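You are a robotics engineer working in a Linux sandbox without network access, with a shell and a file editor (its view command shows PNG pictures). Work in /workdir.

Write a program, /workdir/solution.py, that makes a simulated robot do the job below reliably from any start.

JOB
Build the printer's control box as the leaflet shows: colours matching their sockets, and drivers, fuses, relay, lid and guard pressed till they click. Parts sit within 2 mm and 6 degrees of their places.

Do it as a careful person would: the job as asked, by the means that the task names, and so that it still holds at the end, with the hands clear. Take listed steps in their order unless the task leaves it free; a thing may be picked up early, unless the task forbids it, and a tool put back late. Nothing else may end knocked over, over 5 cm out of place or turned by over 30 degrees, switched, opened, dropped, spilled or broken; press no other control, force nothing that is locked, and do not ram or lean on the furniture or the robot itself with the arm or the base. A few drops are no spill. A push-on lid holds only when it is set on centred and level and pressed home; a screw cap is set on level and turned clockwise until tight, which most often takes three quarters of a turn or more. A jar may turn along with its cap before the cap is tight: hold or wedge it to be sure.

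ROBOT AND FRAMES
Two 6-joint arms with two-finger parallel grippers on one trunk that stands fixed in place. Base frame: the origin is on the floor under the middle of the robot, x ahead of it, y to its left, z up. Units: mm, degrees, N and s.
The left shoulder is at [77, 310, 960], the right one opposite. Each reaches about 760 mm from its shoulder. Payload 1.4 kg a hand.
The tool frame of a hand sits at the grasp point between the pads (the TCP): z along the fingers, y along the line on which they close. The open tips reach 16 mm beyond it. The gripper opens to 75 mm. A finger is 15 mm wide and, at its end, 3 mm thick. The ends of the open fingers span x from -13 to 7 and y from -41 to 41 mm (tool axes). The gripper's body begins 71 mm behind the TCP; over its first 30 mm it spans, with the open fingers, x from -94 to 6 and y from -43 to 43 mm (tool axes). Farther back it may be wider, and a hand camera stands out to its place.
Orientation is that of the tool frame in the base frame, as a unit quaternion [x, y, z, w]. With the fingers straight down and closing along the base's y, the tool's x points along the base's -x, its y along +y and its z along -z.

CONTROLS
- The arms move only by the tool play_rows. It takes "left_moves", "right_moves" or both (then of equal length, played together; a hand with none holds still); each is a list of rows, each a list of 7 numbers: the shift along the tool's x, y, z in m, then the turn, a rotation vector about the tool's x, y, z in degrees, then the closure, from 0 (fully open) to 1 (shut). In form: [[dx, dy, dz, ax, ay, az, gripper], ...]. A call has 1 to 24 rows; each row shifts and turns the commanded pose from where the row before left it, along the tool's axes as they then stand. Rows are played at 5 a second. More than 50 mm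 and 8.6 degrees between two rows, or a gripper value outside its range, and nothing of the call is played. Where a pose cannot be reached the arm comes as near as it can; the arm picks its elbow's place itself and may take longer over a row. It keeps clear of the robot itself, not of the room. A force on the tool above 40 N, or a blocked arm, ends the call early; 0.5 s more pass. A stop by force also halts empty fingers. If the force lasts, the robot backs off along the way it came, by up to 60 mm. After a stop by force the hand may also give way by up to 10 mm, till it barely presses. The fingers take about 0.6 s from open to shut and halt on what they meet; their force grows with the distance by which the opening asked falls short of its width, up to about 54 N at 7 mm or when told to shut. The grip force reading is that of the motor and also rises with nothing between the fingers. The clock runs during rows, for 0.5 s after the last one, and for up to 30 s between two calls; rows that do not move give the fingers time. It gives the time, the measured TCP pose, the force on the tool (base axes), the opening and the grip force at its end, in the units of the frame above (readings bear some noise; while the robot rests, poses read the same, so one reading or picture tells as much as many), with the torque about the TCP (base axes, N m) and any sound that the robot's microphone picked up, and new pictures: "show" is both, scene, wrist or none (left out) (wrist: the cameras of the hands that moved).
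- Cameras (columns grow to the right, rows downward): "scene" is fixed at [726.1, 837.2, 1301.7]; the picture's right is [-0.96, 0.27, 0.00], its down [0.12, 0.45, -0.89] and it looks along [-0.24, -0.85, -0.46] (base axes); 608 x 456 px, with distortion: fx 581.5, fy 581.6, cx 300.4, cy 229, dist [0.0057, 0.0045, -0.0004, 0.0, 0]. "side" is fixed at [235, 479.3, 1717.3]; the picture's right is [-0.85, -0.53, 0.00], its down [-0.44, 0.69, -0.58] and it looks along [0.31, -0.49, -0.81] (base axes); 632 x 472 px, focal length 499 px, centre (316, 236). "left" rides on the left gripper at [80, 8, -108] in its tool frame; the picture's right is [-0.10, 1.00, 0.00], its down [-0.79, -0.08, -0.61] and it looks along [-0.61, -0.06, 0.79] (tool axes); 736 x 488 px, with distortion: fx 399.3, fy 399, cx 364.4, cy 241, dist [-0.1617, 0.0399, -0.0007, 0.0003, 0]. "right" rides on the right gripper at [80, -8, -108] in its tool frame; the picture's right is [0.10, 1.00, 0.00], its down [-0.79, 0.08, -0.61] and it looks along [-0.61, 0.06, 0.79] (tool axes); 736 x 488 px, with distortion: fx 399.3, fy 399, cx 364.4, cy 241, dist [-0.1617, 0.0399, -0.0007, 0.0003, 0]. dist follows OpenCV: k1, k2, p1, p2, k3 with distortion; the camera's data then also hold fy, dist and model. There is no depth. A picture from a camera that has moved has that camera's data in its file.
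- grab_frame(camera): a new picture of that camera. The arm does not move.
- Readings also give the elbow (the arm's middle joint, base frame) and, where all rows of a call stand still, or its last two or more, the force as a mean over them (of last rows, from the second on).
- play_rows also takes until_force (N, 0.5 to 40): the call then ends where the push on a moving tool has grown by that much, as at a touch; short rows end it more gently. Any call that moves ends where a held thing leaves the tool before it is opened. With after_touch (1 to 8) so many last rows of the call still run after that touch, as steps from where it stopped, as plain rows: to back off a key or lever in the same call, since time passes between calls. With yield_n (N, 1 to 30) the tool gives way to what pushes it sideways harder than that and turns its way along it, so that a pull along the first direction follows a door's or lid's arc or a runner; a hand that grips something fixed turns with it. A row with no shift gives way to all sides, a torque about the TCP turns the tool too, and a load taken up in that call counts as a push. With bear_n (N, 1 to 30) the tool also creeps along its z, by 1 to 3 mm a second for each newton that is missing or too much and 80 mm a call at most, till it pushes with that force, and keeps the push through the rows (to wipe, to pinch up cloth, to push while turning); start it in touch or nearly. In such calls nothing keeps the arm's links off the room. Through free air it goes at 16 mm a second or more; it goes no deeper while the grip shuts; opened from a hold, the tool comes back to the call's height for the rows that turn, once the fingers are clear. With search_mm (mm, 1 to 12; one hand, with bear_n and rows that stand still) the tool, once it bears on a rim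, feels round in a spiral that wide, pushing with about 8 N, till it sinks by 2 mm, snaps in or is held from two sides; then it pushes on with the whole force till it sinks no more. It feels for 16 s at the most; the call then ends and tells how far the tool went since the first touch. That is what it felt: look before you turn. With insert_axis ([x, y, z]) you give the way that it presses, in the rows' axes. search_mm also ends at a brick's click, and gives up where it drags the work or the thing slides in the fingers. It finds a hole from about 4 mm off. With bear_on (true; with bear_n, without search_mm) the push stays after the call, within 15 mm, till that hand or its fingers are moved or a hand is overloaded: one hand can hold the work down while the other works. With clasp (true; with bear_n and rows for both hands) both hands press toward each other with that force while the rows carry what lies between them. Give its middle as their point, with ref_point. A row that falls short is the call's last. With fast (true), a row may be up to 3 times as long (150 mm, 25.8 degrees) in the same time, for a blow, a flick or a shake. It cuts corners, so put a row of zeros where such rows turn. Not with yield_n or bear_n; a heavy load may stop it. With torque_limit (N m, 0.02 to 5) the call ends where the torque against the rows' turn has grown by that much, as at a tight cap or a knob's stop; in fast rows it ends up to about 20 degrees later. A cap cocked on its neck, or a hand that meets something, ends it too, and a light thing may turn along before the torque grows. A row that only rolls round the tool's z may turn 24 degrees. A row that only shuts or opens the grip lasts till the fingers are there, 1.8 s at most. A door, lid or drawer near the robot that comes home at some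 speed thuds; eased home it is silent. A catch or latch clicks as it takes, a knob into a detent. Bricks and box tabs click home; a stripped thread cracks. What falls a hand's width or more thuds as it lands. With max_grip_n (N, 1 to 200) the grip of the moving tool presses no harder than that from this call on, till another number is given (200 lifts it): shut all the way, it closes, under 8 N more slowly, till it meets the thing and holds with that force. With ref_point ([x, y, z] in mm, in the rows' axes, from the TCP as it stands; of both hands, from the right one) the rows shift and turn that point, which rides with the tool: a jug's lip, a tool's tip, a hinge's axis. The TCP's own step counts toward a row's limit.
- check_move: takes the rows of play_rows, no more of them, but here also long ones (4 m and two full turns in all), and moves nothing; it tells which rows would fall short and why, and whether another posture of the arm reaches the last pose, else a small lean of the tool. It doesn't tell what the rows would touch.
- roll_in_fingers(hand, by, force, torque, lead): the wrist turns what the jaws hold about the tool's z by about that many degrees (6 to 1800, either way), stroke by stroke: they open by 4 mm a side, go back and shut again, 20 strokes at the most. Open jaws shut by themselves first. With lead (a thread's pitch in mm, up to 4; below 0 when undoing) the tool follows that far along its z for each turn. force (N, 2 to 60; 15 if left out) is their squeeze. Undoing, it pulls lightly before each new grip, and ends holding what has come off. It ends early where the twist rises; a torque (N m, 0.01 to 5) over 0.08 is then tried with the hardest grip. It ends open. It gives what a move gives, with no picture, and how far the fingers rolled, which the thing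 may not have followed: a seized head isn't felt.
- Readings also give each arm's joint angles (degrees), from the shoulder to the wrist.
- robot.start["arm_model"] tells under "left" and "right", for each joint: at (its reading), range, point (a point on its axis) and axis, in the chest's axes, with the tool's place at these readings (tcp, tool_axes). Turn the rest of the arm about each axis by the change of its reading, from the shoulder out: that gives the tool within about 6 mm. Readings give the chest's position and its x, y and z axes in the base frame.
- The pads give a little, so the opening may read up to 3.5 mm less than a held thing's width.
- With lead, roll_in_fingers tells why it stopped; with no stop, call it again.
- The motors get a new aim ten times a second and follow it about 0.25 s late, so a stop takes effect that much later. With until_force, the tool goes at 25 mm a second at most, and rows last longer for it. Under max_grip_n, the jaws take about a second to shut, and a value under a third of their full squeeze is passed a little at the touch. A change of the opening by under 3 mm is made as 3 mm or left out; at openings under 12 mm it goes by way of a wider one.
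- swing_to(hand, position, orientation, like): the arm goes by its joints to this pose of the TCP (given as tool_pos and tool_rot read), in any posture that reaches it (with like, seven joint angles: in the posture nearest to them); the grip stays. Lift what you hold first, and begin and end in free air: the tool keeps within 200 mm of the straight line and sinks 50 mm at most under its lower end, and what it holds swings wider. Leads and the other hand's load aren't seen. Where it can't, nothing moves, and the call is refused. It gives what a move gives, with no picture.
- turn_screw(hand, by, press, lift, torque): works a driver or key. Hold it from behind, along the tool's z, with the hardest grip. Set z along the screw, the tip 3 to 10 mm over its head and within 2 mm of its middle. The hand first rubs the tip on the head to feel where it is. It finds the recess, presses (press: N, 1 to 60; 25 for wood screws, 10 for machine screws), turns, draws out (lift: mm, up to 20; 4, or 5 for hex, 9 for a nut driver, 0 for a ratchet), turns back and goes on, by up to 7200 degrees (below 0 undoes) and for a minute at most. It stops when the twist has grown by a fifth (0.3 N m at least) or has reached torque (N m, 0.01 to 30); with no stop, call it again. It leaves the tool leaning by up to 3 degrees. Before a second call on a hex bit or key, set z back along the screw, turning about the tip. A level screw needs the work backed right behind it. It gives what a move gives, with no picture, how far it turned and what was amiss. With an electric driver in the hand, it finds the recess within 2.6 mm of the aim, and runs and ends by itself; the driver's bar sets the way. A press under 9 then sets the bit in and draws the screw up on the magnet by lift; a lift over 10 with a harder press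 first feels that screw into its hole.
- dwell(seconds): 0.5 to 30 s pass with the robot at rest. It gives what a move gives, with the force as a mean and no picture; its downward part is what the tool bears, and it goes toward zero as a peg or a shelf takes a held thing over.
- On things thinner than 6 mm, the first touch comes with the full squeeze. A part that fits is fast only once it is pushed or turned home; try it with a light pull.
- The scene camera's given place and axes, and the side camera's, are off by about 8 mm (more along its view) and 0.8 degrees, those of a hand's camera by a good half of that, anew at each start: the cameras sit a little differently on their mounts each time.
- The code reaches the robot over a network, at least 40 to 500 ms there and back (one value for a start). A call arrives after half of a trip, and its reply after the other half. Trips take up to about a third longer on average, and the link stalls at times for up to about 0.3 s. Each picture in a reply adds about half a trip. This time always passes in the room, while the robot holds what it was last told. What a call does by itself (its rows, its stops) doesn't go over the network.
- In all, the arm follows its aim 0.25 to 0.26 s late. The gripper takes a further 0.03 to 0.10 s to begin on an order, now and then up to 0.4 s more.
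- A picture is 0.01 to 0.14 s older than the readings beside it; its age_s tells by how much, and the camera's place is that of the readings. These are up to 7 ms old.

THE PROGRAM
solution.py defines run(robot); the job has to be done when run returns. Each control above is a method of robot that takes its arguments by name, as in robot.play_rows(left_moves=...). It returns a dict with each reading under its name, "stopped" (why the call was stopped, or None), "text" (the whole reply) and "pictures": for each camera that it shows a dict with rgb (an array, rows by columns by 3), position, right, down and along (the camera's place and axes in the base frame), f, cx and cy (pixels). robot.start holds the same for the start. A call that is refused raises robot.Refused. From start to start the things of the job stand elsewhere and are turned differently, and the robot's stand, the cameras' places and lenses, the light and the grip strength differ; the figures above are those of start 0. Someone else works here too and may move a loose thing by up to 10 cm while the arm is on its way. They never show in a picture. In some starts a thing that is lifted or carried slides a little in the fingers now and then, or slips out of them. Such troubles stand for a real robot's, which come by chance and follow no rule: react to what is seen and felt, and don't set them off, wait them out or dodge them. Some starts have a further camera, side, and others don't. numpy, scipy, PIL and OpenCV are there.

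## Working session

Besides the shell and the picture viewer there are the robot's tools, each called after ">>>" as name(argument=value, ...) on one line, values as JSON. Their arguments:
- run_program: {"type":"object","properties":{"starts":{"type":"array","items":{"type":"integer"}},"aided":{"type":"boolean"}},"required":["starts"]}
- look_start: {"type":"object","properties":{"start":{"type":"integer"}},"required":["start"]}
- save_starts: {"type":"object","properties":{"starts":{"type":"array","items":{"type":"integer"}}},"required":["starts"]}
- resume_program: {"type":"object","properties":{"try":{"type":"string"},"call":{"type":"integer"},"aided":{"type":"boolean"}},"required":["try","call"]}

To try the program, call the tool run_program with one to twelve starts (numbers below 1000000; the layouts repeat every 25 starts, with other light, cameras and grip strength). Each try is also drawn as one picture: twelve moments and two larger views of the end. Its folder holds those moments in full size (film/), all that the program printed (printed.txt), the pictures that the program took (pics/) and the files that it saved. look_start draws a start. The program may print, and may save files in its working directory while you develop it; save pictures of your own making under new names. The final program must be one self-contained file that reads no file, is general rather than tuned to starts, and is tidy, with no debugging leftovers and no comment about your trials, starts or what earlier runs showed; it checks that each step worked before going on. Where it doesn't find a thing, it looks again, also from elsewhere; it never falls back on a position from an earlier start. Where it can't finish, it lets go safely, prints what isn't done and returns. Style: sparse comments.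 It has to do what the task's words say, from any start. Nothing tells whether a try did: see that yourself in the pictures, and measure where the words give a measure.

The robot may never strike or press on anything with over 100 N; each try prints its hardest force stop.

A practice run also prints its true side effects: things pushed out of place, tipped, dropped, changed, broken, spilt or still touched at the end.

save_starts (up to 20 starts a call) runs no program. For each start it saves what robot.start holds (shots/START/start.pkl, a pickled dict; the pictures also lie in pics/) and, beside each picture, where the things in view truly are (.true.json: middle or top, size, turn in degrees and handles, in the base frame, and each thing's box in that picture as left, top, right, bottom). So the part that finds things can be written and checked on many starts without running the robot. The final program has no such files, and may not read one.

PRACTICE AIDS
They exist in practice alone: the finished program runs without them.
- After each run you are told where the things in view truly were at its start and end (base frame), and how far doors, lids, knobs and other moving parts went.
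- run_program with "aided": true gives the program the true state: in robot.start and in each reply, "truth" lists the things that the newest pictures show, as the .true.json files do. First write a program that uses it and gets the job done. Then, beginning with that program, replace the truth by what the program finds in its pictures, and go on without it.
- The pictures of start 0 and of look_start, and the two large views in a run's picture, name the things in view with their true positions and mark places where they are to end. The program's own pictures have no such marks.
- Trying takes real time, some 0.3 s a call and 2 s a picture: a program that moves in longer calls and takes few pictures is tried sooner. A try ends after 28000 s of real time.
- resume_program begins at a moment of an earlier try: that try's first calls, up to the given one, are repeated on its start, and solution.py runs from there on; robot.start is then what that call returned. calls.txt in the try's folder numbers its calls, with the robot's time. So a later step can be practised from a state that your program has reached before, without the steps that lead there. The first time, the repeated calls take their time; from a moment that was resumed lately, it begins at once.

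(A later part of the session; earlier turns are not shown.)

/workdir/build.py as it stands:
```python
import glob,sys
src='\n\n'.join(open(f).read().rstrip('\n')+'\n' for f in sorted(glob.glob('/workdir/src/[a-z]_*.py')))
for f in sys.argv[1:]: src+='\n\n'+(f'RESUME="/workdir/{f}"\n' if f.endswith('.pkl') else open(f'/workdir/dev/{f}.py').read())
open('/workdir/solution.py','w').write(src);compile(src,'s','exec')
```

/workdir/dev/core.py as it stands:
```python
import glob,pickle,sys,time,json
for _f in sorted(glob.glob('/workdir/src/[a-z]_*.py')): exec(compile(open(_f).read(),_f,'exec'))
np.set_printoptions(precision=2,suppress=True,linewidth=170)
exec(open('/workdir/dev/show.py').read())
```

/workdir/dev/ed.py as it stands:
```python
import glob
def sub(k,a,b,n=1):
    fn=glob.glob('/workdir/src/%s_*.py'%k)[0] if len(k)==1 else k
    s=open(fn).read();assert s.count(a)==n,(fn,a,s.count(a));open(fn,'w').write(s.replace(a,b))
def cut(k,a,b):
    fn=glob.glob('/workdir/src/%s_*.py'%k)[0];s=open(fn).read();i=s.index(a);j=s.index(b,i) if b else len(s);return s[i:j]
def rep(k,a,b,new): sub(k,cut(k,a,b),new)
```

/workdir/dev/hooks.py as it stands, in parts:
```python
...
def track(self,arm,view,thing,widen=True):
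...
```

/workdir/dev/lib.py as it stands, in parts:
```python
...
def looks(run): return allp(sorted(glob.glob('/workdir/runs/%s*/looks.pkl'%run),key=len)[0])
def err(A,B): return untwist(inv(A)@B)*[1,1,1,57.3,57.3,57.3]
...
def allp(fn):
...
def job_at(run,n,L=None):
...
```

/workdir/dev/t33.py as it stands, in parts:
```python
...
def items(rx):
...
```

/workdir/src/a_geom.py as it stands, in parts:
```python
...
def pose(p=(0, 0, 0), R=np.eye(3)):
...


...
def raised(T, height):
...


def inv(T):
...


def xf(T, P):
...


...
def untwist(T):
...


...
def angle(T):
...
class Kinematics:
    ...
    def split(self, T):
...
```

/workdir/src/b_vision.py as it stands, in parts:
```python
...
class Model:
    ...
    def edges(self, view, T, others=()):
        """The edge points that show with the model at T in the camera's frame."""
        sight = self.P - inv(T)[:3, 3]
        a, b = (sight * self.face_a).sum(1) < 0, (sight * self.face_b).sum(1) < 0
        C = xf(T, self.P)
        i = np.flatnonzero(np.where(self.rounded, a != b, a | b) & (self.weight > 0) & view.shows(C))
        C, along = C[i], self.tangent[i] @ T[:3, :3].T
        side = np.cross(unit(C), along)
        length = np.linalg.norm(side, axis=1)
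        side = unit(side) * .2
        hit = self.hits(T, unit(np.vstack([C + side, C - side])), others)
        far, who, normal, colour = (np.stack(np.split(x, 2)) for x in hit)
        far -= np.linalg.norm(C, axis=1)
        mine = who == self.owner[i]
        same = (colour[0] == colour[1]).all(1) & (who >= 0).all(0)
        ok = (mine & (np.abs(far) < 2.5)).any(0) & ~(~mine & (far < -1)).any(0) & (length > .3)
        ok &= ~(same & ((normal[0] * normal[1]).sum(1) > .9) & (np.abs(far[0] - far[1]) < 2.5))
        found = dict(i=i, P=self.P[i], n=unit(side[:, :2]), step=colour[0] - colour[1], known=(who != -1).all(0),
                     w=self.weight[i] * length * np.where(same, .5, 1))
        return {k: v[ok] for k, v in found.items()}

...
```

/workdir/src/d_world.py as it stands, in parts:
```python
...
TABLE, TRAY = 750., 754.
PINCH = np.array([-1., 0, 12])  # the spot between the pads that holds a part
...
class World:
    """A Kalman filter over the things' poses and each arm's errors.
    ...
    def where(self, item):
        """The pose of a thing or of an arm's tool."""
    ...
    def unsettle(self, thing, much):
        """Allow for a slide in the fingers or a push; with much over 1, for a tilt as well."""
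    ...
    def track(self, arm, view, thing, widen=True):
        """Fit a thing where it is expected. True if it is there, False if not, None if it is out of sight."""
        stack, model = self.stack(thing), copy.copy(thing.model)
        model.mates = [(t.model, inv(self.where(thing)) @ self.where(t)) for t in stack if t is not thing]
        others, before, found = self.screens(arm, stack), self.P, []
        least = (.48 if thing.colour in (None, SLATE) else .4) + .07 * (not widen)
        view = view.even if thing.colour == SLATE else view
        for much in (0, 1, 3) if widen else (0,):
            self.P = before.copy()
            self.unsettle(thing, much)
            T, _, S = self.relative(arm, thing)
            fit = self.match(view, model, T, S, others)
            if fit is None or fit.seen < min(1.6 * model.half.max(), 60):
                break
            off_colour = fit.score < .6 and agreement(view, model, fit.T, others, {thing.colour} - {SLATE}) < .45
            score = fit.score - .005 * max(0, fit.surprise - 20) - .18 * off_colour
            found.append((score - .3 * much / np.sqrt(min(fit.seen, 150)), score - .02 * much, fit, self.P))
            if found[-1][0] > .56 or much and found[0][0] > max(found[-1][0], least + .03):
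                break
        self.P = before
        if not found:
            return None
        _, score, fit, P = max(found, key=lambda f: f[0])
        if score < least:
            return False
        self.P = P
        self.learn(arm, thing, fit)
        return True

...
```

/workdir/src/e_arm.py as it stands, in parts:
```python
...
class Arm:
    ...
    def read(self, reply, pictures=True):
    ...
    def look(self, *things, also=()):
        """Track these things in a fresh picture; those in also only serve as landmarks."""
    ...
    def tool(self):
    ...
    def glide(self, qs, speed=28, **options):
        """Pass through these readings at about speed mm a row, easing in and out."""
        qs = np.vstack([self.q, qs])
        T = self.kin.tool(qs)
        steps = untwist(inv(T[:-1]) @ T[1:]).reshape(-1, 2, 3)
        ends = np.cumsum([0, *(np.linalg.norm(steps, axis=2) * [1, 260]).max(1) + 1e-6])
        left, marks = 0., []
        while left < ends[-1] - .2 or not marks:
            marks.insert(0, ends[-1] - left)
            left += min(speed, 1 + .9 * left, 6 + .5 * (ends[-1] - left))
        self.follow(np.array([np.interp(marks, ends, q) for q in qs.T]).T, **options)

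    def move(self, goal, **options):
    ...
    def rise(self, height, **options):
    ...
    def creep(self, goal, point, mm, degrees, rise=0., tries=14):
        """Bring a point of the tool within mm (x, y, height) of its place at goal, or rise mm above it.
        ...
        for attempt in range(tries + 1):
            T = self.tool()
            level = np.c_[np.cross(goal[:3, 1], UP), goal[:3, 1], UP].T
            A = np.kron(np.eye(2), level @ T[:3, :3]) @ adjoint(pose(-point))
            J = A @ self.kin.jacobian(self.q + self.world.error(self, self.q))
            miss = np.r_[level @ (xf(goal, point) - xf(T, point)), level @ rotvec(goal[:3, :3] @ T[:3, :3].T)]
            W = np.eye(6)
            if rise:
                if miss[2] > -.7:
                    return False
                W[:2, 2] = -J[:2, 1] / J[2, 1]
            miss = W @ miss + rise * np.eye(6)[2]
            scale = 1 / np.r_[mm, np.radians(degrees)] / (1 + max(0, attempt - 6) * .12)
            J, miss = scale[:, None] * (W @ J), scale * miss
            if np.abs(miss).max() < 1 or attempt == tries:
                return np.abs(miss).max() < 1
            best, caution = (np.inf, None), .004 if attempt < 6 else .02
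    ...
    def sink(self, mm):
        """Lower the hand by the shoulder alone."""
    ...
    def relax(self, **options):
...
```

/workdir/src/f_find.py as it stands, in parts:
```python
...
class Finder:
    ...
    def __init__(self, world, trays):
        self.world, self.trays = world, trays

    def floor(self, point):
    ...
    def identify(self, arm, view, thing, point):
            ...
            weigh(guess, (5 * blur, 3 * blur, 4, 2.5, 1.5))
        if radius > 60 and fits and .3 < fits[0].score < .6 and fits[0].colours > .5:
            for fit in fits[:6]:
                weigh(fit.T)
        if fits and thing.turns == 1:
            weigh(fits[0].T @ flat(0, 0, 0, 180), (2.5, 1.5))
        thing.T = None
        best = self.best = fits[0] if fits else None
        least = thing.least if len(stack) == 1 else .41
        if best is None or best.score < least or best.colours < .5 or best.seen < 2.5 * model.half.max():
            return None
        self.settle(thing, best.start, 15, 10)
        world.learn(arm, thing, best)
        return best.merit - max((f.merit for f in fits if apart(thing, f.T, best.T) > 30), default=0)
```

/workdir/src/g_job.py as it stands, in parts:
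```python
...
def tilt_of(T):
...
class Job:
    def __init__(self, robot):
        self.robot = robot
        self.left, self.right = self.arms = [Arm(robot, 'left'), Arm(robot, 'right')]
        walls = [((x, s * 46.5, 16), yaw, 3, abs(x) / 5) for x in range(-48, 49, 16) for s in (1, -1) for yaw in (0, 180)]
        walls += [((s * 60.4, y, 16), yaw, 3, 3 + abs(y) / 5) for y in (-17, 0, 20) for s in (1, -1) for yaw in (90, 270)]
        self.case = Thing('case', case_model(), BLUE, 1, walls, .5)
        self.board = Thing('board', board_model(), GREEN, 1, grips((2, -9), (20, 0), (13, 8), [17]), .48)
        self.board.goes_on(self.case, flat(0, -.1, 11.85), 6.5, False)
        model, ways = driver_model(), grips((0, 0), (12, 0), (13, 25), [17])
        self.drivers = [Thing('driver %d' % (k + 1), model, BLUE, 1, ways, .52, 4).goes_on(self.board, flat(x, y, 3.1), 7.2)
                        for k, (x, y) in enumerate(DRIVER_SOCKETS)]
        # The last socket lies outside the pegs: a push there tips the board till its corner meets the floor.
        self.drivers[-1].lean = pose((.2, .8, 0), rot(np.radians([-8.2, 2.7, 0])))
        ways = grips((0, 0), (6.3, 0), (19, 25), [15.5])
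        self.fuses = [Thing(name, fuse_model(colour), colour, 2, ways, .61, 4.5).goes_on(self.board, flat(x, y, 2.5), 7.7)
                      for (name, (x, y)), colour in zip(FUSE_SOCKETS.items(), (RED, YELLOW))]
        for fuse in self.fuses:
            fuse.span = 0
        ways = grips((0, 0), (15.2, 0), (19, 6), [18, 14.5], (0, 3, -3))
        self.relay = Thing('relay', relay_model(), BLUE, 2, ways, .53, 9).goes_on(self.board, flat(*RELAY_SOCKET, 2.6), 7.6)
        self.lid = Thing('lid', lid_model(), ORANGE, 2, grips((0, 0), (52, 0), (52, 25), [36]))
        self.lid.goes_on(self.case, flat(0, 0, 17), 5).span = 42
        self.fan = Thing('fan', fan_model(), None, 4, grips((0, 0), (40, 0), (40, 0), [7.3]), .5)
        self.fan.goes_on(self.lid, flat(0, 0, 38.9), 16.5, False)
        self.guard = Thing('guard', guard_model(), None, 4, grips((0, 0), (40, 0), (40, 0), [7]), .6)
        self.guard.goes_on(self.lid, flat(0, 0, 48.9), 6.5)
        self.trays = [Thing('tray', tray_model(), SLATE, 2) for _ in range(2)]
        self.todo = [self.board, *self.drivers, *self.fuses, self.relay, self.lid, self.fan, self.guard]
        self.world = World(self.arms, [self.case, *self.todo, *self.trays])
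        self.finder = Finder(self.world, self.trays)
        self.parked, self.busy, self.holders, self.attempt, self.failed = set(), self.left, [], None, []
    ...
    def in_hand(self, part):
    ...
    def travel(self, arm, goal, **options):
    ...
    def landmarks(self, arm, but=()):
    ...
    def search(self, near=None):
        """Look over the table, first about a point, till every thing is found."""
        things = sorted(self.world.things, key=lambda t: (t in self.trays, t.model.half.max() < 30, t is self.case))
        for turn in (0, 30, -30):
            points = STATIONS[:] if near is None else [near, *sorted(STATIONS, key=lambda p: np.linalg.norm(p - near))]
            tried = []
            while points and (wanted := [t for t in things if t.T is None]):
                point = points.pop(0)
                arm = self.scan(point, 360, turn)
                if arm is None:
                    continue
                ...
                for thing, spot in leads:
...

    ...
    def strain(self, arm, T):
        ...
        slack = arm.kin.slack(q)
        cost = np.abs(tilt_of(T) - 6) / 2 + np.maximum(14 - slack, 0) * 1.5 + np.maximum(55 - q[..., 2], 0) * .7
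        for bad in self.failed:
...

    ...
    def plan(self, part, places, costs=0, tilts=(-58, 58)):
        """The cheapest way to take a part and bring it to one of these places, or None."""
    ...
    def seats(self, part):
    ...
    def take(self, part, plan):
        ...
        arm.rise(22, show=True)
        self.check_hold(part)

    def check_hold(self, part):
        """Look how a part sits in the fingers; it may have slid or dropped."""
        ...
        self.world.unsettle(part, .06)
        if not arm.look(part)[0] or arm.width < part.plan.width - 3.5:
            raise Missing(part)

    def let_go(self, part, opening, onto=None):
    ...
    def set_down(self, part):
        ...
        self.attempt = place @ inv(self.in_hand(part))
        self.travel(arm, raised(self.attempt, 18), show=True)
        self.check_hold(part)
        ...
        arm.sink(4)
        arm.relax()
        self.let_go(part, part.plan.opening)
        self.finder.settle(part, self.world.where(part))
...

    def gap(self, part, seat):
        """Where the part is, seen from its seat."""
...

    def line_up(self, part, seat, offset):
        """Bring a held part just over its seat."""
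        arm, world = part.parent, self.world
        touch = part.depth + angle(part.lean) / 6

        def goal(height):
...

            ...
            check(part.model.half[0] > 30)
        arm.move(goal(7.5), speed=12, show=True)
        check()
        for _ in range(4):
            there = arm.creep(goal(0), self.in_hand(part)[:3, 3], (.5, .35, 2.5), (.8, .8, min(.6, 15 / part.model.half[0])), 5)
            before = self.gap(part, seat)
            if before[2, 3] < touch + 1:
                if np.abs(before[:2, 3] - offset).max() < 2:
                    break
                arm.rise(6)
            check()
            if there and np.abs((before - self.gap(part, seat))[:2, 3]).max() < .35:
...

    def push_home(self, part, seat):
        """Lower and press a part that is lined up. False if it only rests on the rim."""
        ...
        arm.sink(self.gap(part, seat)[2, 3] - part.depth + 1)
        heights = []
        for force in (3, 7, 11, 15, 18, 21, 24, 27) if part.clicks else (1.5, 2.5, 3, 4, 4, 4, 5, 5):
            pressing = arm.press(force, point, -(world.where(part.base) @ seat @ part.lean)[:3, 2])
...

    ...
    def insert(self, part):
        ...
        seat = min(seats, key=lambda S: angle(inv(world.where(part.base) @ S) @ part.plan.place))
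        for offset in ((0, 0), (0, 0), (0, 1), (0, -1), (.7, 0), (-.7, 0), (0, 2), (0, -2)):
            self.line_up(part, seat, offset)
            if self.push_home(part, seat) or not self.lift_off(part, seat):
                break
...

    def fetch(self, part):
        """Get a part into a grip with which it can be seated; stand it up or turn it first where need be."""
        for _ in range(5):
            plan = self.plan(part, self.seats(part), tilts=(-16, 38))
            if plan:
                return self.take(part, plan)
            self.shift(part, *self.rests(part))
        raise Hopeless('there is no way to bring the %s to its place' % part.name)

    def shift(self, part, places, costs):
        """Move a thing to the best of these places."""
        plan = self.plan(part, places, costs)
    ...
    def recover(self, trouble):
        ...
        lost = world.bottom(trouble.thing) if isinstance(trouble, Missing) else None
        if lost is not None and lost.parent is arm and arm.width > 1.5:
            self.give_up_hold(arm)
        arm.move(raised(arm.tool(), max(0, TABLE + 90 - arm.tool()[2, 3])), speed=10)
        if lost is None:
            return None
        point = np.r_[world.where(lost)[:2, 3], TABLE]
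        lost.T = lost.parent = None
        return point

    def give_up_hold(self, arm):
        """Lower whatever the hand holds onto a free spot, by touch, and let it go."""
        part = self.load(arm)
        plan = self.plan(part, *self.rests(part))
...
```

```bash
cd /workdir && python - <<'E'
exec(open('/workdir/dev/ed.py').read())
# thresholds
sub('g',"BLUE, 1, ways, .52, 4)","BLUE, 1, ways, .5, 4)")
sub('g',"BLUE, 2, ways, .53, 9)","BLUE, 2, ways, .48, 9)")
sub('g',"(40, 0), (40, 0), [7.3]), .5)","(40, 0), (40, 0), [7.3]), .47)")
sub('f',"        self.world, self.trays = world, trays\n","        self.world, self.trays, self.lenience = world, trays, 0\n")
sub('f',"least = thing.least if len(stack) == 1 else .41","least = thing.least - self.lenience if len(stack) == 1 else .41")
sub('g',"        for turn in (0, 30, -30):\n","        for turn, self.finder.lenience in ((0, 0), (30, .04), (-30, .08)):\n")
# same-coloured background
sub('b',"        same = (colour[0] == colour[1]).all(1) & (who >= 0).all(0)\n","        alike = (colour[0] == colour[1]).all(1)\n        same = alike & (who >= 0).all(0)\n")
sub('b',"w=self.weight[i] * length * np.where(same, .5, 1))","w=self.weight[i] * length * np.where(same, .5, 1 - .7 * (alike & (who == -2).any(0))))")
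sub('d',"""            found.append((score - .3 * much / np.sqrt(min(fit.seen, 150)), score - .02 * much, fit, self.P))""",
"""            score -= .1 * bool(much and thing.parent in self.arms)
            found.append((score - .3 * much / np.sqrt(min(fit.seen, 150)), score - .02 * much, fit, self.P))""")
sub('g',"        if not arm.look(part)[0] or arm.width < part.plan.width - 3.5:\n","        if arm.look(part)[0] is False or arm.width < part.plan.width - 3.5:\n")
# joint limits on free moves
sub('e',"        qs = np.vstack([self.q, qs])\n        T = self.kin.tool(qs)\n","        qs = np.vstack([self.q, np.clip(qs, *self.kin.limits.T + [[3], [-3]])])\n        T = self.kin.tool(qs)\n")
sub('e',"if miss[2] > -.7:","if miss[2] > -.3 * rise:")
# line-up
sub('g',"arm.move(goal(7.5), speed=12, show=True)","arm.move(goal(9), speed=12, show=True)")
sub('g',"there = arm.creep(goal(0), self.in_hand(part)[:3, 3], (.5, .35, 2.5), (.8, .8, min(.6, 15 / part.model.half[0])), 5)",
 "there = arm.creep(goal(-1.2), self.in_hand(part)[:3, 3], (.5, .35, 2.5), degrees, 6.2)")
sub('g',"        touch = part.depth + angle(part.lean) / 6\n","        touch, degrees = part.depth + angle(part.lean) / 6, (.8, .8, min(.6, 15 / part.model.half[0]))\n")
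sub('g',"""                if np.abs(before[:2, 3] - offset).max() < 2:
                    break
                arm.rise(6)
""","""                if self.aside(part, seat, offset) < 1.1 or before[2, 3] < part.depth - 2.5:
                    break
                arm.rise(7)
""")
sub('g',"        for _ in range(4):\n            there =","        for _ in range(5):\n            there =")
sub('g',"    def line_up(",'''    def aside(self, part, seat, offset):
        return np.linalg.norm(self.gap(part, seat)[:2, 3] - part.lean[:2, 3] / 2 - offset)

    def line_up(''')
sub('g',"    def push_home(self, part, seat):","    def push_home(self, part, seat, offset=None):")
sub('g',"        heights = []\n","""        if offset and self.aside(part, seat, offset) > 1.9 and self.gap(part, seat)[2, 3] > part.depth - 2.5:
            return False
        heights = []
""")
sub('g',"if self.push_home(part, seat) or not","if self.push_home(part, seat, offset) or not")
sub('g',"for offset in ((0, 0), (0, 0), (0, 1), (0, -1), (.7, 0), (-.7, 0), (0, 2), (0, -2)):","for offset in 3 * [(0, 0)] + [(0, 1), (0, -1), (.7, 0), (-.7, 0), (0, 2), (0, -2)]:")
# set down
rep('g',"        self.check_hold(part)\n        goal = raised(place, 3)","        arm.relax()\n        self.let_go(part, part.plan.opening)",'''        self.check_hold(part, self.landmarks(arm))
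        goal = raised(place, 6) @ inv(self.in_hand(part))
        arm.move(goal, speed=8)
        arm.creep(goal, xf(self.in_hand(part), part.model.centre), (2.5, 2.5, 2), (1.5, 1.5, 3), tries=8)
        arm.sink((self.world.where(part) - place)[2, 3] + 1.5)
''')
sub('g',"self.travel(arm, raised(self.attempt, 18), show=True)","self.travel(arm, raised(self.attempt, 20), show=True)")
sub('g',"    def check_hold(self, part):","    def check_hold(self, part, landmarks=()):")
sub('g',"if arm.look(part)[0] is False or","if arm.look(part, also=landmarks)[0] is False or")
sub('g',"cost = np.abs(tilt_of(T) - 6) / 2 + np.maximum(14 - slack, 0) * 1.5 + np.maximum(55 - q[..., 2], 0) * .7",
"""tilt = tilt_of(T)
        cost = np.abs(tilt - 6) / 2 + np.maximum(14 - slack, 0) * 1.5 + np.maximum(55 - q[..., 2], 0) * .7
        cost += 1.5 * np.maximum(np.abs(tilt - 6) - 42, 0) + np.maximum(np.abs(q[..., 0]) - 50, 0)""")
rep('g',"        if lost is not None and lost.parent is arm and arm.width > 1.5:","        point = np.r_[world.where(lost)",'''        arm.move(raised(arm.tool(), max(0, TABLE + 90 - arm.tool()[2, 3])), speed=10)
        if lost is None:
            return None
        if lost.parent is arm and arm.width > 1.5:
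            for much in (.3, 3):
                world.unsettle(lost, much)
                if arm.width > lost.plan.width - 3.5 and arm.look(lost)[0]:
                    return None
            self.give_up_hold(arm)
''')
E
sed -n '/def recover/,/def install/p' src/g_job.py; awk '$1>670 && $1<900' runs/027_start12/log.txt | grep -E "PLAN|took|set |TROU|creep|ident" | cut -c1-170
```

```text
    def recover(self, trouble):
        """Get clear and forget what is not where it was; returns the point at which to look for it."""
        arm, world = self.busy, self.world
        if self.attempt is not None:
            self.failed.append(self.attempt)
        lost = world.bottom(trouble.thing) if isinstance(trouble, Missing) else None
        arm.move(raised(arm.tool(), max(0, TABLE + 90 - arm.tool()[2, 3])), speed=10)
        if lost is None:
            return None
        if lost.parent is arm and arm.width > 1.5:
            for much in (.3, 3):
                world.unsettle(lost, much)
                if arm.width > lost.plan.width - 3.5 and arm.look(lost)[0]:
                    return None
            self.give_up_hold(arm)
        point = np.r_[world.where(lost)[:2, 3], TABLE]
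        lost.T = lost.parent = None
        return point

    def give_up_hold(self, arm):
        """Lower whatever the hand holds onto a free spot, by touch, and let it go."""
        part = self.load(arm)
        plan = self.plan(part, *self.rests(part))
        if plan:
            self.travel(arm, raised(plan.place, 20) @ inv(self.in_hand(part)))
        arm.touch_down()
        self.let_go(part, part.plan.opening)

    def install(self, part):
 673.2   ident red fuse [389. 290. 756.] lead 12 0.72 c0.91 n60 s0 yaw -105 up [ 1.  -0.   0.1] cpu 2.2
 673.2 PLAN red fuse None 2 cpu 0.0
 673.2 PLAN red fuse left w 19.0 tilt -28 54 [-17.  48.  97.  50.  69.  57.] [ 46.  29. 130.  23. 143.  96.] to [342. 178. 754.] yaw -135 up 1.00 cpu 0.1
 692.9   creep True 2
 698.2  took red fuse 17.9 [-0.23 -0.03 -0.31 -0.03 -0.05  0.  ]
 705.9 TROUBLE the red fuse is not where it was
 705.9 PLAN red fuse left w 19.0 tilt 53 57 [ 47.  26. 129.  27. 143.  96.] [ 32.  45. 101.  36. 147.  97.] to [450. 207. 754.] yaw -120 up 1.00 cpu 0.0
 734.1   ident red fuse [445. 196. 764.] lead 7 0.70 c0.92 n67 s3 yaw 60 up [1.  0.  0.1] cpu 1.9
 739.9   ident red fuse [450. 198. 756.] lead 10 0.67 c0.94 n68 s0 yaw 60 up [1.  0.  0.1] cpu 2.0
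 739.9 PLAN red fuse None 2 cpu 0.0
 739.9 PLAN red fuse left w 19.0 tilt -27 54 [ 33.  46. 100.  35. 117. -85.] [ 14.  31. 132. -20. 134.  48.] to [460. 306. 753.] yaw -135 up 1.00 cpu 0.1
 762.8   creep True 3
 768.0  took red fuse 17.9 [ 0.1  -0.    0.66 -0.08 -0.59 -0.  ]
 778.0 TROUBLE the red fuse is not where it was
 778.0 PLAN red fuse left w 19.0 tilt 54 55 [ 14.  28. 132. -16. 135.  48.] [ -2.  36. 118.   6.  39. -65.] to [448. 188. 754.] yaw 105 up 1.00 cpu 0.0
 809.6   ident red fuse [452. 181. 764.] lead 7 0.75 c0.90 n57 s0 yaw 105 up [1.  0.  0.1] cpu 1.8
 815.2   ident red fuse [454. 183. 756.] lead 10 0.74 c0.92 n57 s0 yaw 105 up [1.  0.  0.1] cpu 2.2
 815.2 PLAN red fuse None 2 cpu 0.0
 815.2 PLAN red fuse left w 19.0 tilt -24 54 [ 28.  69.  52.  75. 108. -41.] [-22.  26. 136.   5.  38. -73.] to [380. 296. 754.] yaw 120 up 0.99 cpu 0.1
 822.4 TROUBLE the left arm was stopped: out of reach
 824.5 PLAN red fuse None 2 cpu 0.0
 824.5 PLAN red fuse left w 19.0 tilt -24 54 [ 28.  69.  52.  75. 108. -41.] [ 24.  33. 126.  -6. 139.  61.] to [453. 247. 754.] yaw -135 up 0.99 cpu 0.1
 827.5 TROUBLE the left arm was stopped: out of reach
 829.7 PLAN red fuse None 2 cpu 0.0
 829.7 PLAN red fuse left w 19.0 tilt -24 54 [ 28.  69.  52.  75. 108. -41.] [ -0.  30. 128.  21.  37. -88.] to [355. 179. 755.] yaw 90 up 0.99 cpu 0.1
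 870.7   creep False 14
 876.0  took red fuse 18.1 [ 3.11 -0.18 -1.92 -0.12 -6.44 -0.01]
 886.3   creep True 0
 895.5 TROUBLE the red fuse is not where it was
```

```bash
cd /workdir && cat > dev/t40.py <<'E'
exec(open('/workdir/dev/lib.py').read())
tot=0
for pat in sys.argv[1:]:
 for d in sorted(glob.glob('/workdir/runs/%s*/looks.pkl'%pat)):
    L=allp(d);prev={}
    for l in L:
        now={}
        for nm,(T,p) in l['things'].items():
            if p==l['hand']:
                H=now[nm]=inv(l['tool'])@T
                if nm in prev:
                    tot+=1;e=untwist(pose(-PINCH)@H@inv(prev[nm])@pose(PINCH))*[1,1,1,57.3,57.3,57.3]
                    if np.abs(e[:3]).max()>1 or np.abs(e[3:]).max()>2.5: print(d.split('/')[-2],l['n'],nm,e.round(1),l['width'])
        prev=now
print(tot)
E
python dev/t40.py 023 024 026 027
```

```text
024_start1 78 driver 4 [-0.   0.1  0.2 -0.2  4.3  0.1] 11.2
024_start1 79 driver 4 [ 0.5  0.1 -1.2 -0.2 -3.5 -0.1] 11.2
024_start1 98 yellow fuse [ 0.6  0.1 -1.1 -0.3 -0.3  0.2] 5.2
024_start1 106 yellow fuse [ 6.  -0.3  4.6  1.  27.4  0.6] 5.2
024_start6 99 relay [ 0.5  0.  -1.1  0.2 -0.6 -0. ] 17.8
026_start2 31 case [ 0.5  0.1  3.3  1.3  0.1 -0.3] 2.3
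026_start4 131 guard [ 1.1 -0.   2.5  0.2 -0.4  0.1] 38.8
027_start10 74 red fuse [ 0.7 -0.1 -1.7  0.2 -1.4 -0.2] 5.4
027_start10 103 relay [-1.  -0.2  1.5  0.1  3.9 -0.2] 14.6
027_start12 79 red fuse [ 4.1 -0.   2.1 -0.2  0.4  0.1] 5.4
027_start5 22 case [ 0.4 -0.1  6.4  0.9 -1.  -0.2] 2.3
027_start5 134 fan [ 0.3  0.   1.9 -0.2 -2.   0.3] 39.5
027_start8 102 relay [ 0.1 -0.2 -1.2  0.  -3.  -0.2] 18.0
027_start9 107 lid [-0.1 -0.  -0.4 -0.   3.  -0. ] 51.5
027_start9 128 guard [ 0.8 -0.   4.   0.2 -0.3  0.1] 39.0
668
```

```bash
cd /workdir && python - <<'E'
exec(open('/workdir/dev/ed.py').read())
rep('d',"            score -= .1 * bool(much and","            if found[-1][0] > .56","""            leap = .3 * much + .5 * bool(much and thing.parent in self.arms)
            found.append((score - leap / np.sqrt(min(fit.seen, 150)), score - .02 * much, fit, self.P))
""")
sub('g',"""            plan = self.plan(part, self.seats(part), tilts=(-16, 38))
            if plan:
                return self.take(part, plan)
""","""            plan = self.plan(part, self.seats(part), tilts=(-16, 38))
            if not plan and part in self.fuses:
                plan = self.plan(part, self.seats(part))
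                if not plan:
                    break
            if plan:
                return self.take(part, plan)
""")
E
cat > dev/t41.py <<'E'
exec(open('/workdir/dev/lib.py').read())
for run,n,name in(('027_start12',79,'red fuse'),('027_start10',74,'red fuse'),('027_start10',103,'relay'),('027_start5',134,'fan'),('027_start9',128,'guard'),('027_start5',22,'case'),('027_start8',102,'relay')):
    L=looks(run);j,a,v=job_at(run,n,L);w=j.world;t=next(t for t in w.things if t.name==name)
    H=inv(L[n-1]['cam'])@L[n-1]['things'][name][0];t.T=H;w.P=L[n-1]['P'].astype(float);w.unsettle(t,.06)
    F=[];m=World.match
    def match(s,*x,**k): f=m(s,*x,**k);F.append(f);return f
    World.match=match;r=w.track(a,v,t);World.match=m
    print(run,n,name,r,['%.2f n%d'%(f.score,f.seen) for f in F],err(H,t.T))
E
python dev/t41.py; python build.py show hooks
```

```text
027_start12 79 red fuse True ['0.42 n23', '0.45 n27', '0.46 n22'] [-0.   -0.02  0.02  0.    0.01 -0.01]
027_start10 74 red fuse True ['0.58 n28'] [-0.06 -0.02  0.06 -0.07  0.04  0.06]
027_start10 103 relay True ['0.53 n48', '0.72 n46'] [ 0.35  0.72 -1.44 -0.66 -0.34  0.16]
027_start5 134 fan True ['0.47 n153', '0.68 n151'] [ 0.05 -0.1  -1.93 -1.99 -0.17 -0.28]
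027_start9 128 guard True ['0.13 n277', '0.80 n280'] [-0.1  -0.04 -4.12 -0.16 -0.34 -0.1 ]
027_start5 22 case True ['0.17 n317', '0.64 n323'] [ 0.44 -0.33 -7.14 -0.87 -1.04  0.08]
027_start8 102 relay True ['0.42 n126', '0.46 n129', '0.44 n126'] [-0.01  0.01  0.1   0.    0.19 -0.05]
```

>>> run_program(starts=[11,12,13,15,16,17,18,19])

```text
start 11: the program ran to its end; ended at 1331 s after 565 calls; force stops 0; side effects: none; picture: runs/028_start11/film.png
truly, at the start (base frame, mm): controller case middle [457.0, 36.0, 761.0], turned -151.0 degrees; main board middle [466.0, 247.0, 765.0], turned -94.0 degrees; case fan middle [450.0, -318.0, 759.0], turned -32.0 degrees; stepper driver middle [442.0, 389.0, 765.0], turned -94.0 degrees; stepper driver middle [439.0, 348.0, 765.0], turned -94.0 degrees; stepper driver middle [507.0, 384.0, 765.0], turned -94.0 degrees; stepper driver middle [503.0, 343.0, 765.0], turned -94.0 degrees; blade fuse middle [445.0, 437.0, 764.0], turned -94.0 degrees; blade fuse middle [510.0, 432.0, 764.0], turned -94.0 degrees; relay middle [546.0, -375.0, 762.0], turned 132.0 degrees; case lid middle [433.0, -141.0, 781.0], turned -41.0 degrees; fan guard middle [512.0, -272.0, 758.0], turned -87.0 degrees; lid tray middle [470.0, -237.0, 754.0], turned -87.0 degrees; board tray middle [467.0, 325.0, 755.0], turned -94.0 degrees
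truly, at the end (base frame, mm): controller case middle [426.0, 71.0, 761.0], turned -112.0 degrees; main board middle [426.0, 71.0, 772.0], turned -112.0 degrees; case fan middle [426.0, 71.0, 811.0], turned 68.0 degrees; stepper driver middle [459.0, 96.0, 776.0], turned -112.0 degrees; stepper driver middle [440.0, 52.0, 776.0], turned -112.0 degrees; stepper driver middle [449.0, 74.0, 776.0], turned -112.0 degrees; stepper driver middle [432.0, 29.0, 776.0], turned -112.0 degrees; blade fuse middle [422.0, 113.0, 774.0], turned -112.0 degrees; blade fuse middle [415.0, 97.0, 774.0], turned -112.0 degrees; relay middle [395.0, 48.0, 776.0], turned -112.0 degrees; case lid middle [426.0, 71.0, 795.0], turned 68.0 degrees; fan guard middle [426.0, 71.0, 821.0], turned 68.0 degrees; red lead middle [483.0, -470.0, 752.0]; board tray middle [465.0, 325.0, 755.0], turned -94.0 degrees; green lead middle [483.0, -538.0, 752.0]; lid tray middle [470.0, -237.0, 754.0], turned -87.0 degrees
truly, parts that move: brass insert slides from 0 (shut) to 3 (open) mm: 0 at the start, 0 to 0 on the way, 0 at the end; test fan turns from 0 (shut) to 360 (open) degrees: 0 at the start, 0 to 0 on the way, 0 at the end
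Again with the board: the left arm was stopped: stopped in row 5 (left hand): the held thing left the tool; the commanded pose is now the measured one.
Again with the board: the board is not where it was.
The control box is built.
t 1330.8

start 12: the program ran to its end; ended at 1047 s after 369 calls; force stops 0; side effects: none; picture: runs/028_start12/film.png
truly, at the start (base frame, mm): controller case middle [526.0, -32.0, 761.0], turned 159.0 degrees; main board middle [412.0, 206.0, 765.0], turned -96.0 degrees; case fan middle [435.0, -322.0, 759.0], turned -110.0 degrees; stepper driver middle [390.0, 348.0, 765.0], turned -96.0 degrees; stepper driver middle [386.0, 307.0, 765.0], turned -96.0 degrees; stepper driver middle [455.0, 342.0, 765.0], turned -96.0 degrees; stepper driver middle [451.0, 300.0, 765.0], turned -96.0 degrees; blade fuse middle [395.0, 396.0, 764.0], turned -96.0 degrees; blade fuse middle [460.0, 390.0, 764.0], turned -96.0 degrees; relay middle [472.0, -422.0, 762.0], turned -6.0 degrees; case lid middle [417.0, -209.0, 781.0], turned -88.0 degrees; fan guard middle [396.0, -421.0, 758.0], turned -169.0 degrees; lid tray middle [416.0, -287.0, 754.0], turned -88.0 degrees; board tray middle [414.0, 284.0, 755.0], turned -96.0 degrees; battery cell middle [560.0, 490.0, 759.0], turned 0.0 degrees; battery cell middle [570.0, 525.0, 759.0], turned 0.0 degrees
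truly, at the end (base frame, mm): controller case middle [365.0, -9.0, 761.0], turned -97.0 degrees; main board middle [365.0, -9.0, 772.0], turned -97.0 degrees; case fan middle [365.0, -9.0, 811.0], turned -97.0 degrees; stepper driver middle [385.0, -24.0, 776.0], turned -96.0 degrees; stepper driver middle [382.0, -47.0, 776.0], turned -96.0 degrees; stepper driver middle [390.0, 24.0, 776.0], turned -97.0 degrees; stepper driver middle [388.0, 0.0, 776.0], turned -96.0 degrees; blade fuse middle [350.0, 31.0, 774.0], turned -97.0 degrees; blade fuse middle [348.0, 13.0, 774.0], turned -97.0 degrees; relay middle [342.0, -39.0, 776.0], turned -97.0 degrees; case lid middle [365.0, -9.0, 795.0], turned -97.0 degrees; fan guard middle [365.0, -9.0, 821.0], turned -7.0 degrees; lid tray middle [416.0, -287.0, 754.0], turned -88.0 degrees; board tray middle [414.0, 284.0, 755.0], turned -95.0 degrees; red lead middle [433.0, -520.0, 752.0]; green lead middle [433.0, -588.0, 752.0]
truly, parts that move: brass insert slides from 0 (shut) to 3 (open) mm: 0 at the start, 0 to 0 on the way, 0 at the end; test fan turns from 0 (shut) to 360 (open) degrees: 0 at the start, 0 to 0 on the way, 0 at the end; cell charger test button slides from 0 (shut) to 3 (open) mm: -0 at the start, -0 to -0 on the way, -0 at the end
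The control box is built.
t 1046.5

start 13: the program ran to its end; ended at 1002 s after 432 calls; force stops 0; side effects: none; picture: runs/028_start13/film.png
truly, at the start (base frame, mm): controller case middle [519.0, -11.0, 761.0], turned -16.0 degrees; main board middle [466.0, 160.0, 765.0], turned -89.0 degrees; case fan middle [468.0, -369.0, 759.0], turned -43.0 degrees; stepper driver middle [429.0, 299.0, 765.0], turned -89.0 degrees; stepper driver middle [430.0, 257.0, 765.0], turned -89.0 degrees; stepper driver middle [494.0, 300.0, 765.0], turned -89.0 degrees; stepper driver middle [495.0, 258.0, 765.0], turned -89.0 degrees; blade fuse middle [429.0, 347.0, 764.0], turned -89.0 degrees; blade fuse middle [494.0, 348.0, 764.0], turned -89.0 degrees; relay middle [429.0, -422.0, 762.0], turned 131.0 degrees; case lid middle [483.0, -171.0, 781.0], turned -176.0 degrees; fan guard middle [505.0, -308.0, 758.0], turned -91.0 degrees; board tray middle [460.0, 238.0, 755.0], turned -89.0 degrees; lid tray middle [465.0, -270.0, 754.0], turned -91.0 degrees; brass insert middle [630.0, 340.0, 772.0], slid to 0.0 (shut 0.0, open 3.0); sensor block middle [630.0, 340.0, 761.0], turned -82.0 degrees
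truly, at the end (base frame, mm): controller case middle [402.0, -1.0, 761.0], turned -90.0 degrees; main board middle [402.0, -1.0, 772.0], turned -90.0 degrees; case fan middle [402.0, -1.0, 811.0], turned 0.0 degrees; stepper driver middle [423.0, -13.0, 776.0], turned -90.0 degrees; stepper driver middle [423.0, 11.0, 776.0], turned -90.0 degrees; stepper driver middle [423.0, -37.0, 776.0], turned -91.0 degrees; stepper driver middle [424.0, 35.0, 776.0], turned -91.0 degrees; blade fuse middle [382.0, 37.0, 774.0], turned -90.0 degrees; blade fuse middle [383.0, 19.0, 774.0], turned -91.0 degrees; relay middle [382.0, -33.0, 776.0], turned 89.0 degrees; case lid middle [402.0, -1.0, 795.0], turned 90.0 degrees; fan guard middle [402.0, -1.0, 821.0], turned 0.0 degrees; lid tray middle [465.0, -270.0, 754.0], turned -91.0 degrees; board tray middle [460.0, 238.0, 755.0], turned -89.0 degrees; red lead middle [483.0, -520.0, 752.0]; green lead middle [483.0, -588.0, 752.0]
truly, parts that move: brass insert slides from 0 (shut) to 3 (open) mm: 0 at the start, 0 to 0 on the way, 0 at the end
The control box is built.
t 1002.3

start 15: the program ran to its end; ended at 1002 s after 416 calls; force stops 0; side effects: none; picture: runs/028_start15/film.png
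truly, at the start (base frame, mm): controller case middle [545.0, 95.0, 761.0], turned -173.0 degrees; main board middle [453.0, 290.0, 765.0], turned -92.0 degrees; case fan middle [422.0, -363.0, 755.0], turned 30.0 degrees; stepper driver middle [422.0, 431.0, 765.0], turned -92.0 degrees; stepper driver middle [421.0, 389.0, 765.0], turned -92.0 degrees; stepper driver middle [487.0, 429.0, 765.0], turned -92.0 degrees; stepper driver middle [486.0, 387.0, 765.0], turned -92.0 degrees; blade fuse middle [424.0, 479.0, 764.0], turned -92.0 degrees; blade fuse middle [489.0, 477.0, 764.0], turned -92.0 degrees; relay middle [420.0, -319.0, 758.0], turned 78.0 degrees; case lid middle [470.0, -65.0, 781.0], turned -90.0 degrees; fan guard middle [496.0, -211.0, 758.0], turned 135.0 degrees; red lead middle [483.0, -420.0, 752.0]; green lead middle [483.0, -488.0, 752.0]; blue lead middle [483.0, -556.0, 752.0]; red plug middle [574.0, -403.0, 755.0], turned 1.0 degrees
truly, at the end (base frame, mm): controller case middle [397.0, 101.0, 761.0], turned -89.0 degrees; main board middle [397.0, 101.0, 772.0], turned -89.0 degrees; case fan middle [397.0, 101.0, 811.0], turned 91.0 degrees; stepper driver middle [418.0, 113.0, 776.0], turned -89.0 degrees; stepper driver middle [418.0, 89.0, 776.0], turned -89.0 degrees; stepper driver middle [417.0, 137.0, 776.0], turned -89.0 degrees; stepper driver middle [419.0, 65.0, 776.0], turned -89.0 degrees; blade fuse middle [377.0, 138.0, 774.0], turned -89.0 degrees; blade fuse middle [377.0, 120.0, 774.0], turned -89.0 degrees; relay middle [378.0, 69.0, 776.0], turned -89.0 degrees; case lid middle [397.0, 101.0, 795.0], turned -89.0 degrees; fan guard middle [397.0, 101.0, 821.0], turned -179.0 degrees; board tray middle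 [450.0, 368.0, 755.0], turned -92.0 degrees; red lead middle [483.0, -420.0, 752.0]; green lead middle [483.0, -488.0, 752.0]; blue lead middle [483.0, -556.0, 752.0]
truly, parts that move: brass insert slides from 0 (shut) to 3 (open) mm: 0 at the start, 0 to 0 on the way, 0 at the end
The control box is built.
t 1002.1

start 16: the program ran to its end; ended at 1411 s after 493 calls; force stops 0; side effects: none; picture: runs/028_start16/film.png
truly, at the start (base frame, mm): controller case middle [531.0, -108.0, 761.0], turned 86.0 degrees; main board middle [509.0, 107.0, 765.0], turned -89.0 degrees; case fan middle [474.0, -432.0, 759.0], turned -90.0 degrees; stepper driver middle [471.0, 246.0, 765.0], turned -89.0 degrees; stepper driver middle [472.0, 204.0, 765.0], turned -89.0 degrees; stepper driver middle [536.0, 247.0, 765.0], turned -89.0 degrees; stepper driver middle [537.0, 205.0, 765.0], turned -89.0 degrees; blade fuse middle [470.0, 294.0, 764.0], turned -89.0 degrees; blade fuse middle [535.0, 295.0, 764.0], turned -89.0 degrees; relay middle [520.0, -408.0, 762.0], turned 55.0 degrees; case lid middle [519.0, -316.0, 781.0], turned -90.0 degrees; fan guard middle [459.0, -501.0, 758.0], turned -148.0 degrees; board tray middle [502.0, 185.0, 755.0], turned -89.0 degrees; lid tray middle [514.0, -394.0, 754.0], turned -90.0 degrees; battery cell middle [660.0, 390.0, 759.0], turned 0.0 degrees; battery cell middle [670.0, 425.0, 759.0], turned 0.0 degrees
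truly, at the end (base frame, mm): controller case middle [450.0, -54.0, 761.0], turned -90.0 degrees; main board middle [450.0, -53.0, 772.0], turned -90.0 degrees; case fan middle [450.0, -54.0, 811.0], turned 90.0 degrees; stepper driver middle [471.0, -65.0, 776.0], turned -90.0 degrees; stepper driver middle [471.0, -89.0, 776.0], turned -91.0 degrees; stepper driver middle [471.0, -41.0, 776.0], turned -90.0 degrees; stepper driver middle [471.0, -17.0, 776.0], turned -91.0 degrees; blade fuse middle [430.0, -15.0, 774.0], turned -91.0 degrees; blade fuse middle [430.0, -33.0, 774.0], turned -90.0 degrees; relay middle [430.0, -85.0, 776.0], turned -90.0 degrees; case lid middle [450.0, -54.0, 795.0], turned -90.0 degrees; fan guard middle [450.0, -54.0, 821.0], turned 0.0 degrees; lid tray middle [514.0, -394.0, 754.0], turned -90.0 degrees; board tray middle [502.0, 185.0, 755.0], turned -89.0 degrees; red lead middle [533.0, -620.0, 752.0]; battery cell middle [660.0, 390.0, 759.0], turned 0.0 degrees
truly, parts that move: brass insert slides from 0 (shut) to 3 (open) mm: 0 at the start, 0 to 0 on the way, 0 at the end; test fan turns from 0 (shut) to 360 (open) degrees: 0 at the start, 0 to 0 on the way, 0 at the end
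Again with the relay: the relay is not where it was.
Again with the relay: the relay is not where it was.
Again with the fan: the right arm was stopped: stopped in row 11 (right hand): the held thing left the tool; the commanded pose is now the measured one.
Again with the fan: the fan is not where it was.
Again with the guard: the right arm was stopped: stopped in row 16 (right hand): the held thing left the tool; the commanded pose is now the measured one.
Again with the guard: the guard is not where it was.
The control box is built.
t 1411.1

start 17: the program ran to its end; ended at 926 s after 377 calls; force stops 0; side effects: none; picture: runs/028_start17/film.png
truly, at the start (base frame, mm): controller case middle [463.0, 45.0, 761.0], turned 28.0 degrees; main board middle [399.0, 254.0, 765.0], turned -90.0 degrees; case fan middle [379.0, -340.0, 759.0], turned -110.0 degrees; stepper driver middle [365.0, 394.0, 765.0], turned -90.0 degrees; stepper driver middle [365.0, 352.0, 765.0], turned -90.0 degrees; stepper driver middle [430.0, 394.0, 765.0], turned -90.0 degrees; stepper driver middle [430.0, 352.0, 765.0], turned -90.0 degrees; blade fuse middle [366.0, 442.0, 764.0], turned -90.0 degrees; blade fuse middle [431.0, 442.0, 764.0], turned -90.0 degrees; relay middle [363.0, -285.0, 762.0], turned -163.0 degrees; case lid middle [446.0, -158.0, 781.0], turned -19.0 degrees; fan guard middle [469.0, -275.0, 758.0], turned 87.0 degrees; board tray middle [395.0, 332.0, 755.0], turned -90.0 degrees; lid tray middle [422.0, -227.0, 754.0], turned -90.0 degrees; brass insert middle [580.0, 390.0, 772.0], slid to 0.0 (shut 0.0, open 3.0); sensor block middle [580.0, 390.0, 761.0], turned -82.0 degrees
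truly, at the end (base frame, mm): controller case middle [361.0, 69.0, 761.0], turned -98.0 degrees; main board middle [361.0, 69.0, 772.0], turned -98.0 degrees; case fan middle [361.0, 69.0, 811.0], turned 172.0 degrees; stepper driver middle [380.0, 55.0, 776.0], turned -98.0 degrees; stepper driver middle [377.0, 31.0, 776.0], turned -98.0 degrees; stepper driver middle [387.0, 102.0, 776.0], turned -98.0 degrees; stepper driver middle [384.0, 78.0, 776.0], turned -98.0 degrees; blade fuse middle [346.0, 110.0, 774.0], turned -98.0 degrees; blade fuse middle [344.0, 92.0, 774.0], turned -98.0 degrees; relay middle [336.0, 41.0, 776.0], turned -98.0 degrees; case lid middle [361.0, 69.0, 795.0], turned -98.0 degrees; fan guard middle [361.0, 69.0, 821.0], turned 82.0 degrees; board tray middle [394.0, 332.0, 755.0], turned -90.0 degrees; red lead middle [433.0, -470.0, 752.0]; green lead middle [433.0, -538.0, 752.0]; lid tray middle [422.0, -227.0, 754.0], turned -90.0 degrees
truly, parts that move: brass insert slides from 0 (shut) to 3 (open) mm: 0 at the start, 0 to 0 on the way, 0 at the end; test fan turns from 0 (shut) to 360 (open) degrees: 0 at the start, 0 to 0 on the way, 0 at the end
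The control box is built.
t 925.7

start 18: the program ran to its end; ended at 961 s after 361 calls; force stops 0; side effects: none; picture: runs/028_start18/film.png
truly, at the start (base frame, mm): controller case middle [600.0, -7.0, 761.0], turned -13.0 degrees; main board middle [532.0, 196.0, 765.0], turned -87.0 degrees; case fan middle [501.0, -399.0, 759.0], turned 105.0 degrees; stepper driver middle [490.0, 334.0, 765.0], turned -87.0 degrees; stepper driver middle [492.0, 292.0, 765.0], turned -87.0 degrees; stepper driver middle [555.0, 337.0, 765.0], turned -87.0 degrees; stepper driver middle [557.0, 295.0, 765.0], turned -87.0 degrees; blade fuse middle [488.0, 382.0, 764.0], turned -87.0 degrees; blade fuse middle [553.0, 385.0, 764.0], turned -87.0 degrees; relay middle [594.0, -464.0, 758.0], turned 117.0 degrees; case lid middle [527.0, -170.0, 781.0], turned 171.0 degrees; fan guard middle [543.0, -321.0, 758.0], turned 72.0 degrees; red lead middle [533.0, -520.0, 752.0]; green lead middle [533.0, -588.0, 752.0]; board tray middle [523.0, 274.0, 755.0], turned -87.0 degrees; lid tray middle [524.0, -262.0, 754.0], turned -90.0 degrees
truly, at the end (base frame, mm): controller case middle [468.0, 20.0, 761.0], turned -90.0 degrees; main board middle [468.0, 20.0, 772.0], turned -90.0 degrees; case fan middle [468.0, 20.0, 811.0], turned 180.0 degrees; stepper driver middle [488.0, 56.0, 776.0], turned -90.0 degrees; stepper driver middle [489.0, 32.0, 776.0], turned -90.0 degrees; stepper driver middle [489.0, 8.0, 776.0], turned -90.0 degrees; stepper driver middle [489.0, -16.0, 776.0], turned -90.0 degrees; blade fuse middle [448.0, 58.0, 774.0], turned -90.0 degrees; blade fuse middle [448.0, 40.0, 774.0], turned -90.0 degrees;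 relay middle [448.0, -12.0, 776.0], turned 90.0 degrees; case lid middle [468.0, 20.0, 795.0], turned 90.0 degrees; fan guard middle [468.0, 20.0, 821.0], turned 0.0 degrees; lid tray middle [524.0, -262.0, 754.0], turned -90.0 degrees; board tray middle [523.0, 273.0, 755.0], turned -87.0 degrees; red lead middle [533.0, -520.0, 752.0]; green lead middle [533.0, -588.0, 752.0]
truly, parts that move: brass insert slides from 0 (shut) to 3 (open) mm: 0 at the start, 0 to 0 on the way, 0 at the end
The control box is built.
t 960.7

start 19: the program ran to its end; ended at 1012 s after 382 calls; force stops 0; side effects: none; picture: runs/028_start19/film.png
truly, at the start (base frame, mm): controller case middle [493.0, -100.0, 761.0], turned -89.0 degrees; main board middle [423.0, 89.0, 765.0], turned -94.0 degrees; case fan middle [363.0, -431.0, 759.0], turned 120.0 degrees; stepper driver middle [398.0, 231.0, 765.0], turned -94.0 degrees; stepper driver middle [395.0, 189.0, 765.0], turned -94.0 degrees; stepper driver middle [463.0, 227.0, 765.0], turned -94.0 degrees; stepper driver middle [460.0, 185.0, 765.0], turned -94.0 degrees; blade fuse middle [401.0, 279.0, 764.0], turned -94.0 degrees; blade fuse middle [466.0, 274.0, 764.0], turned -94.0 degrees; relay middle [402.0, -504.0, 762.0], turned -94.0 degrees; case lid middle [426.0, -277.0, 781.0], turned -92.0 degrees; fan guard middle [481.0, -489.0, 758.0], turned -17.0 degrees; lid tray middle [419.0, -354.0, 754.0], turned -92.0 degrees; board tray middle [424.0, 167.0, 755.0], turned -94.0 degrees; soldering iron middle [675.0, -340.0, 789.0], turned -90.0 degrees; soldering iron cord middle [656.0, -278.0, 756.0]
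truly, at the end (base frame, mm): controller case middle [361.0, -72.0, 761.0], turned -90.0 degrees; main board middle [361.0, -71.0, 772.0], turned -90.0 degrees; case fan middle [361.0, -72.0, 811.0], turned 180.0 degrees; stepper driver middle [382.0, -108.0, 776.0], turned -90.0 degrees; stepper driver middle [382.0, -83.0, 776.0], turned -90.0 degrees; stepper driver middle [383.0, -59.0, 776.0], turned -90.0 degrees; stepper driver middle [382.0, -35.0, 776.0], turned -90.0 degrees; blade fuse middle [341.0, -33.0, 774.0], turned -90.0 degrees; blade fuse middle [342.0, -51.0, 774.0], turned -90.0 degrees; relay middle [341.0, -103.0, 776.0], turned -90.0 degrees; case lid middle [361.0, -72.0, 795.0], turned -90.0 degrees; fan guard middle [481.0, -489.0, 758.0], turned -17.0 degrees; lid tray middle [419.0, -354.0, 754.0], turned -92.0 degrees; board tray middle [424.0, 168.0, 755.0], turned -94.0 degrees; red lead middle [433.0, -620.0, 752.0]; battery cell middle [560.0, 390.0, 759.0], turned 0.0 degrees
truly, parts that move: brass insert slides from 0 (shut) to 3 (open) mm: 0 at the start, 0 to 0 on the way, 0 at the end; test fan turns from 0 (shut) to 360 (open) degrees: 0 at the start, 0 to 0 on the way, 0 at the end; cell charger test button slides from 0 (shut) to 3 (open) mm: -0 at the start, -0 to -0 on the way, -0 at the end
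Again with the relay: the relay is not where it was.
Stopped: there is no way to move the guard.
Not done: guard
t 1012.0
```

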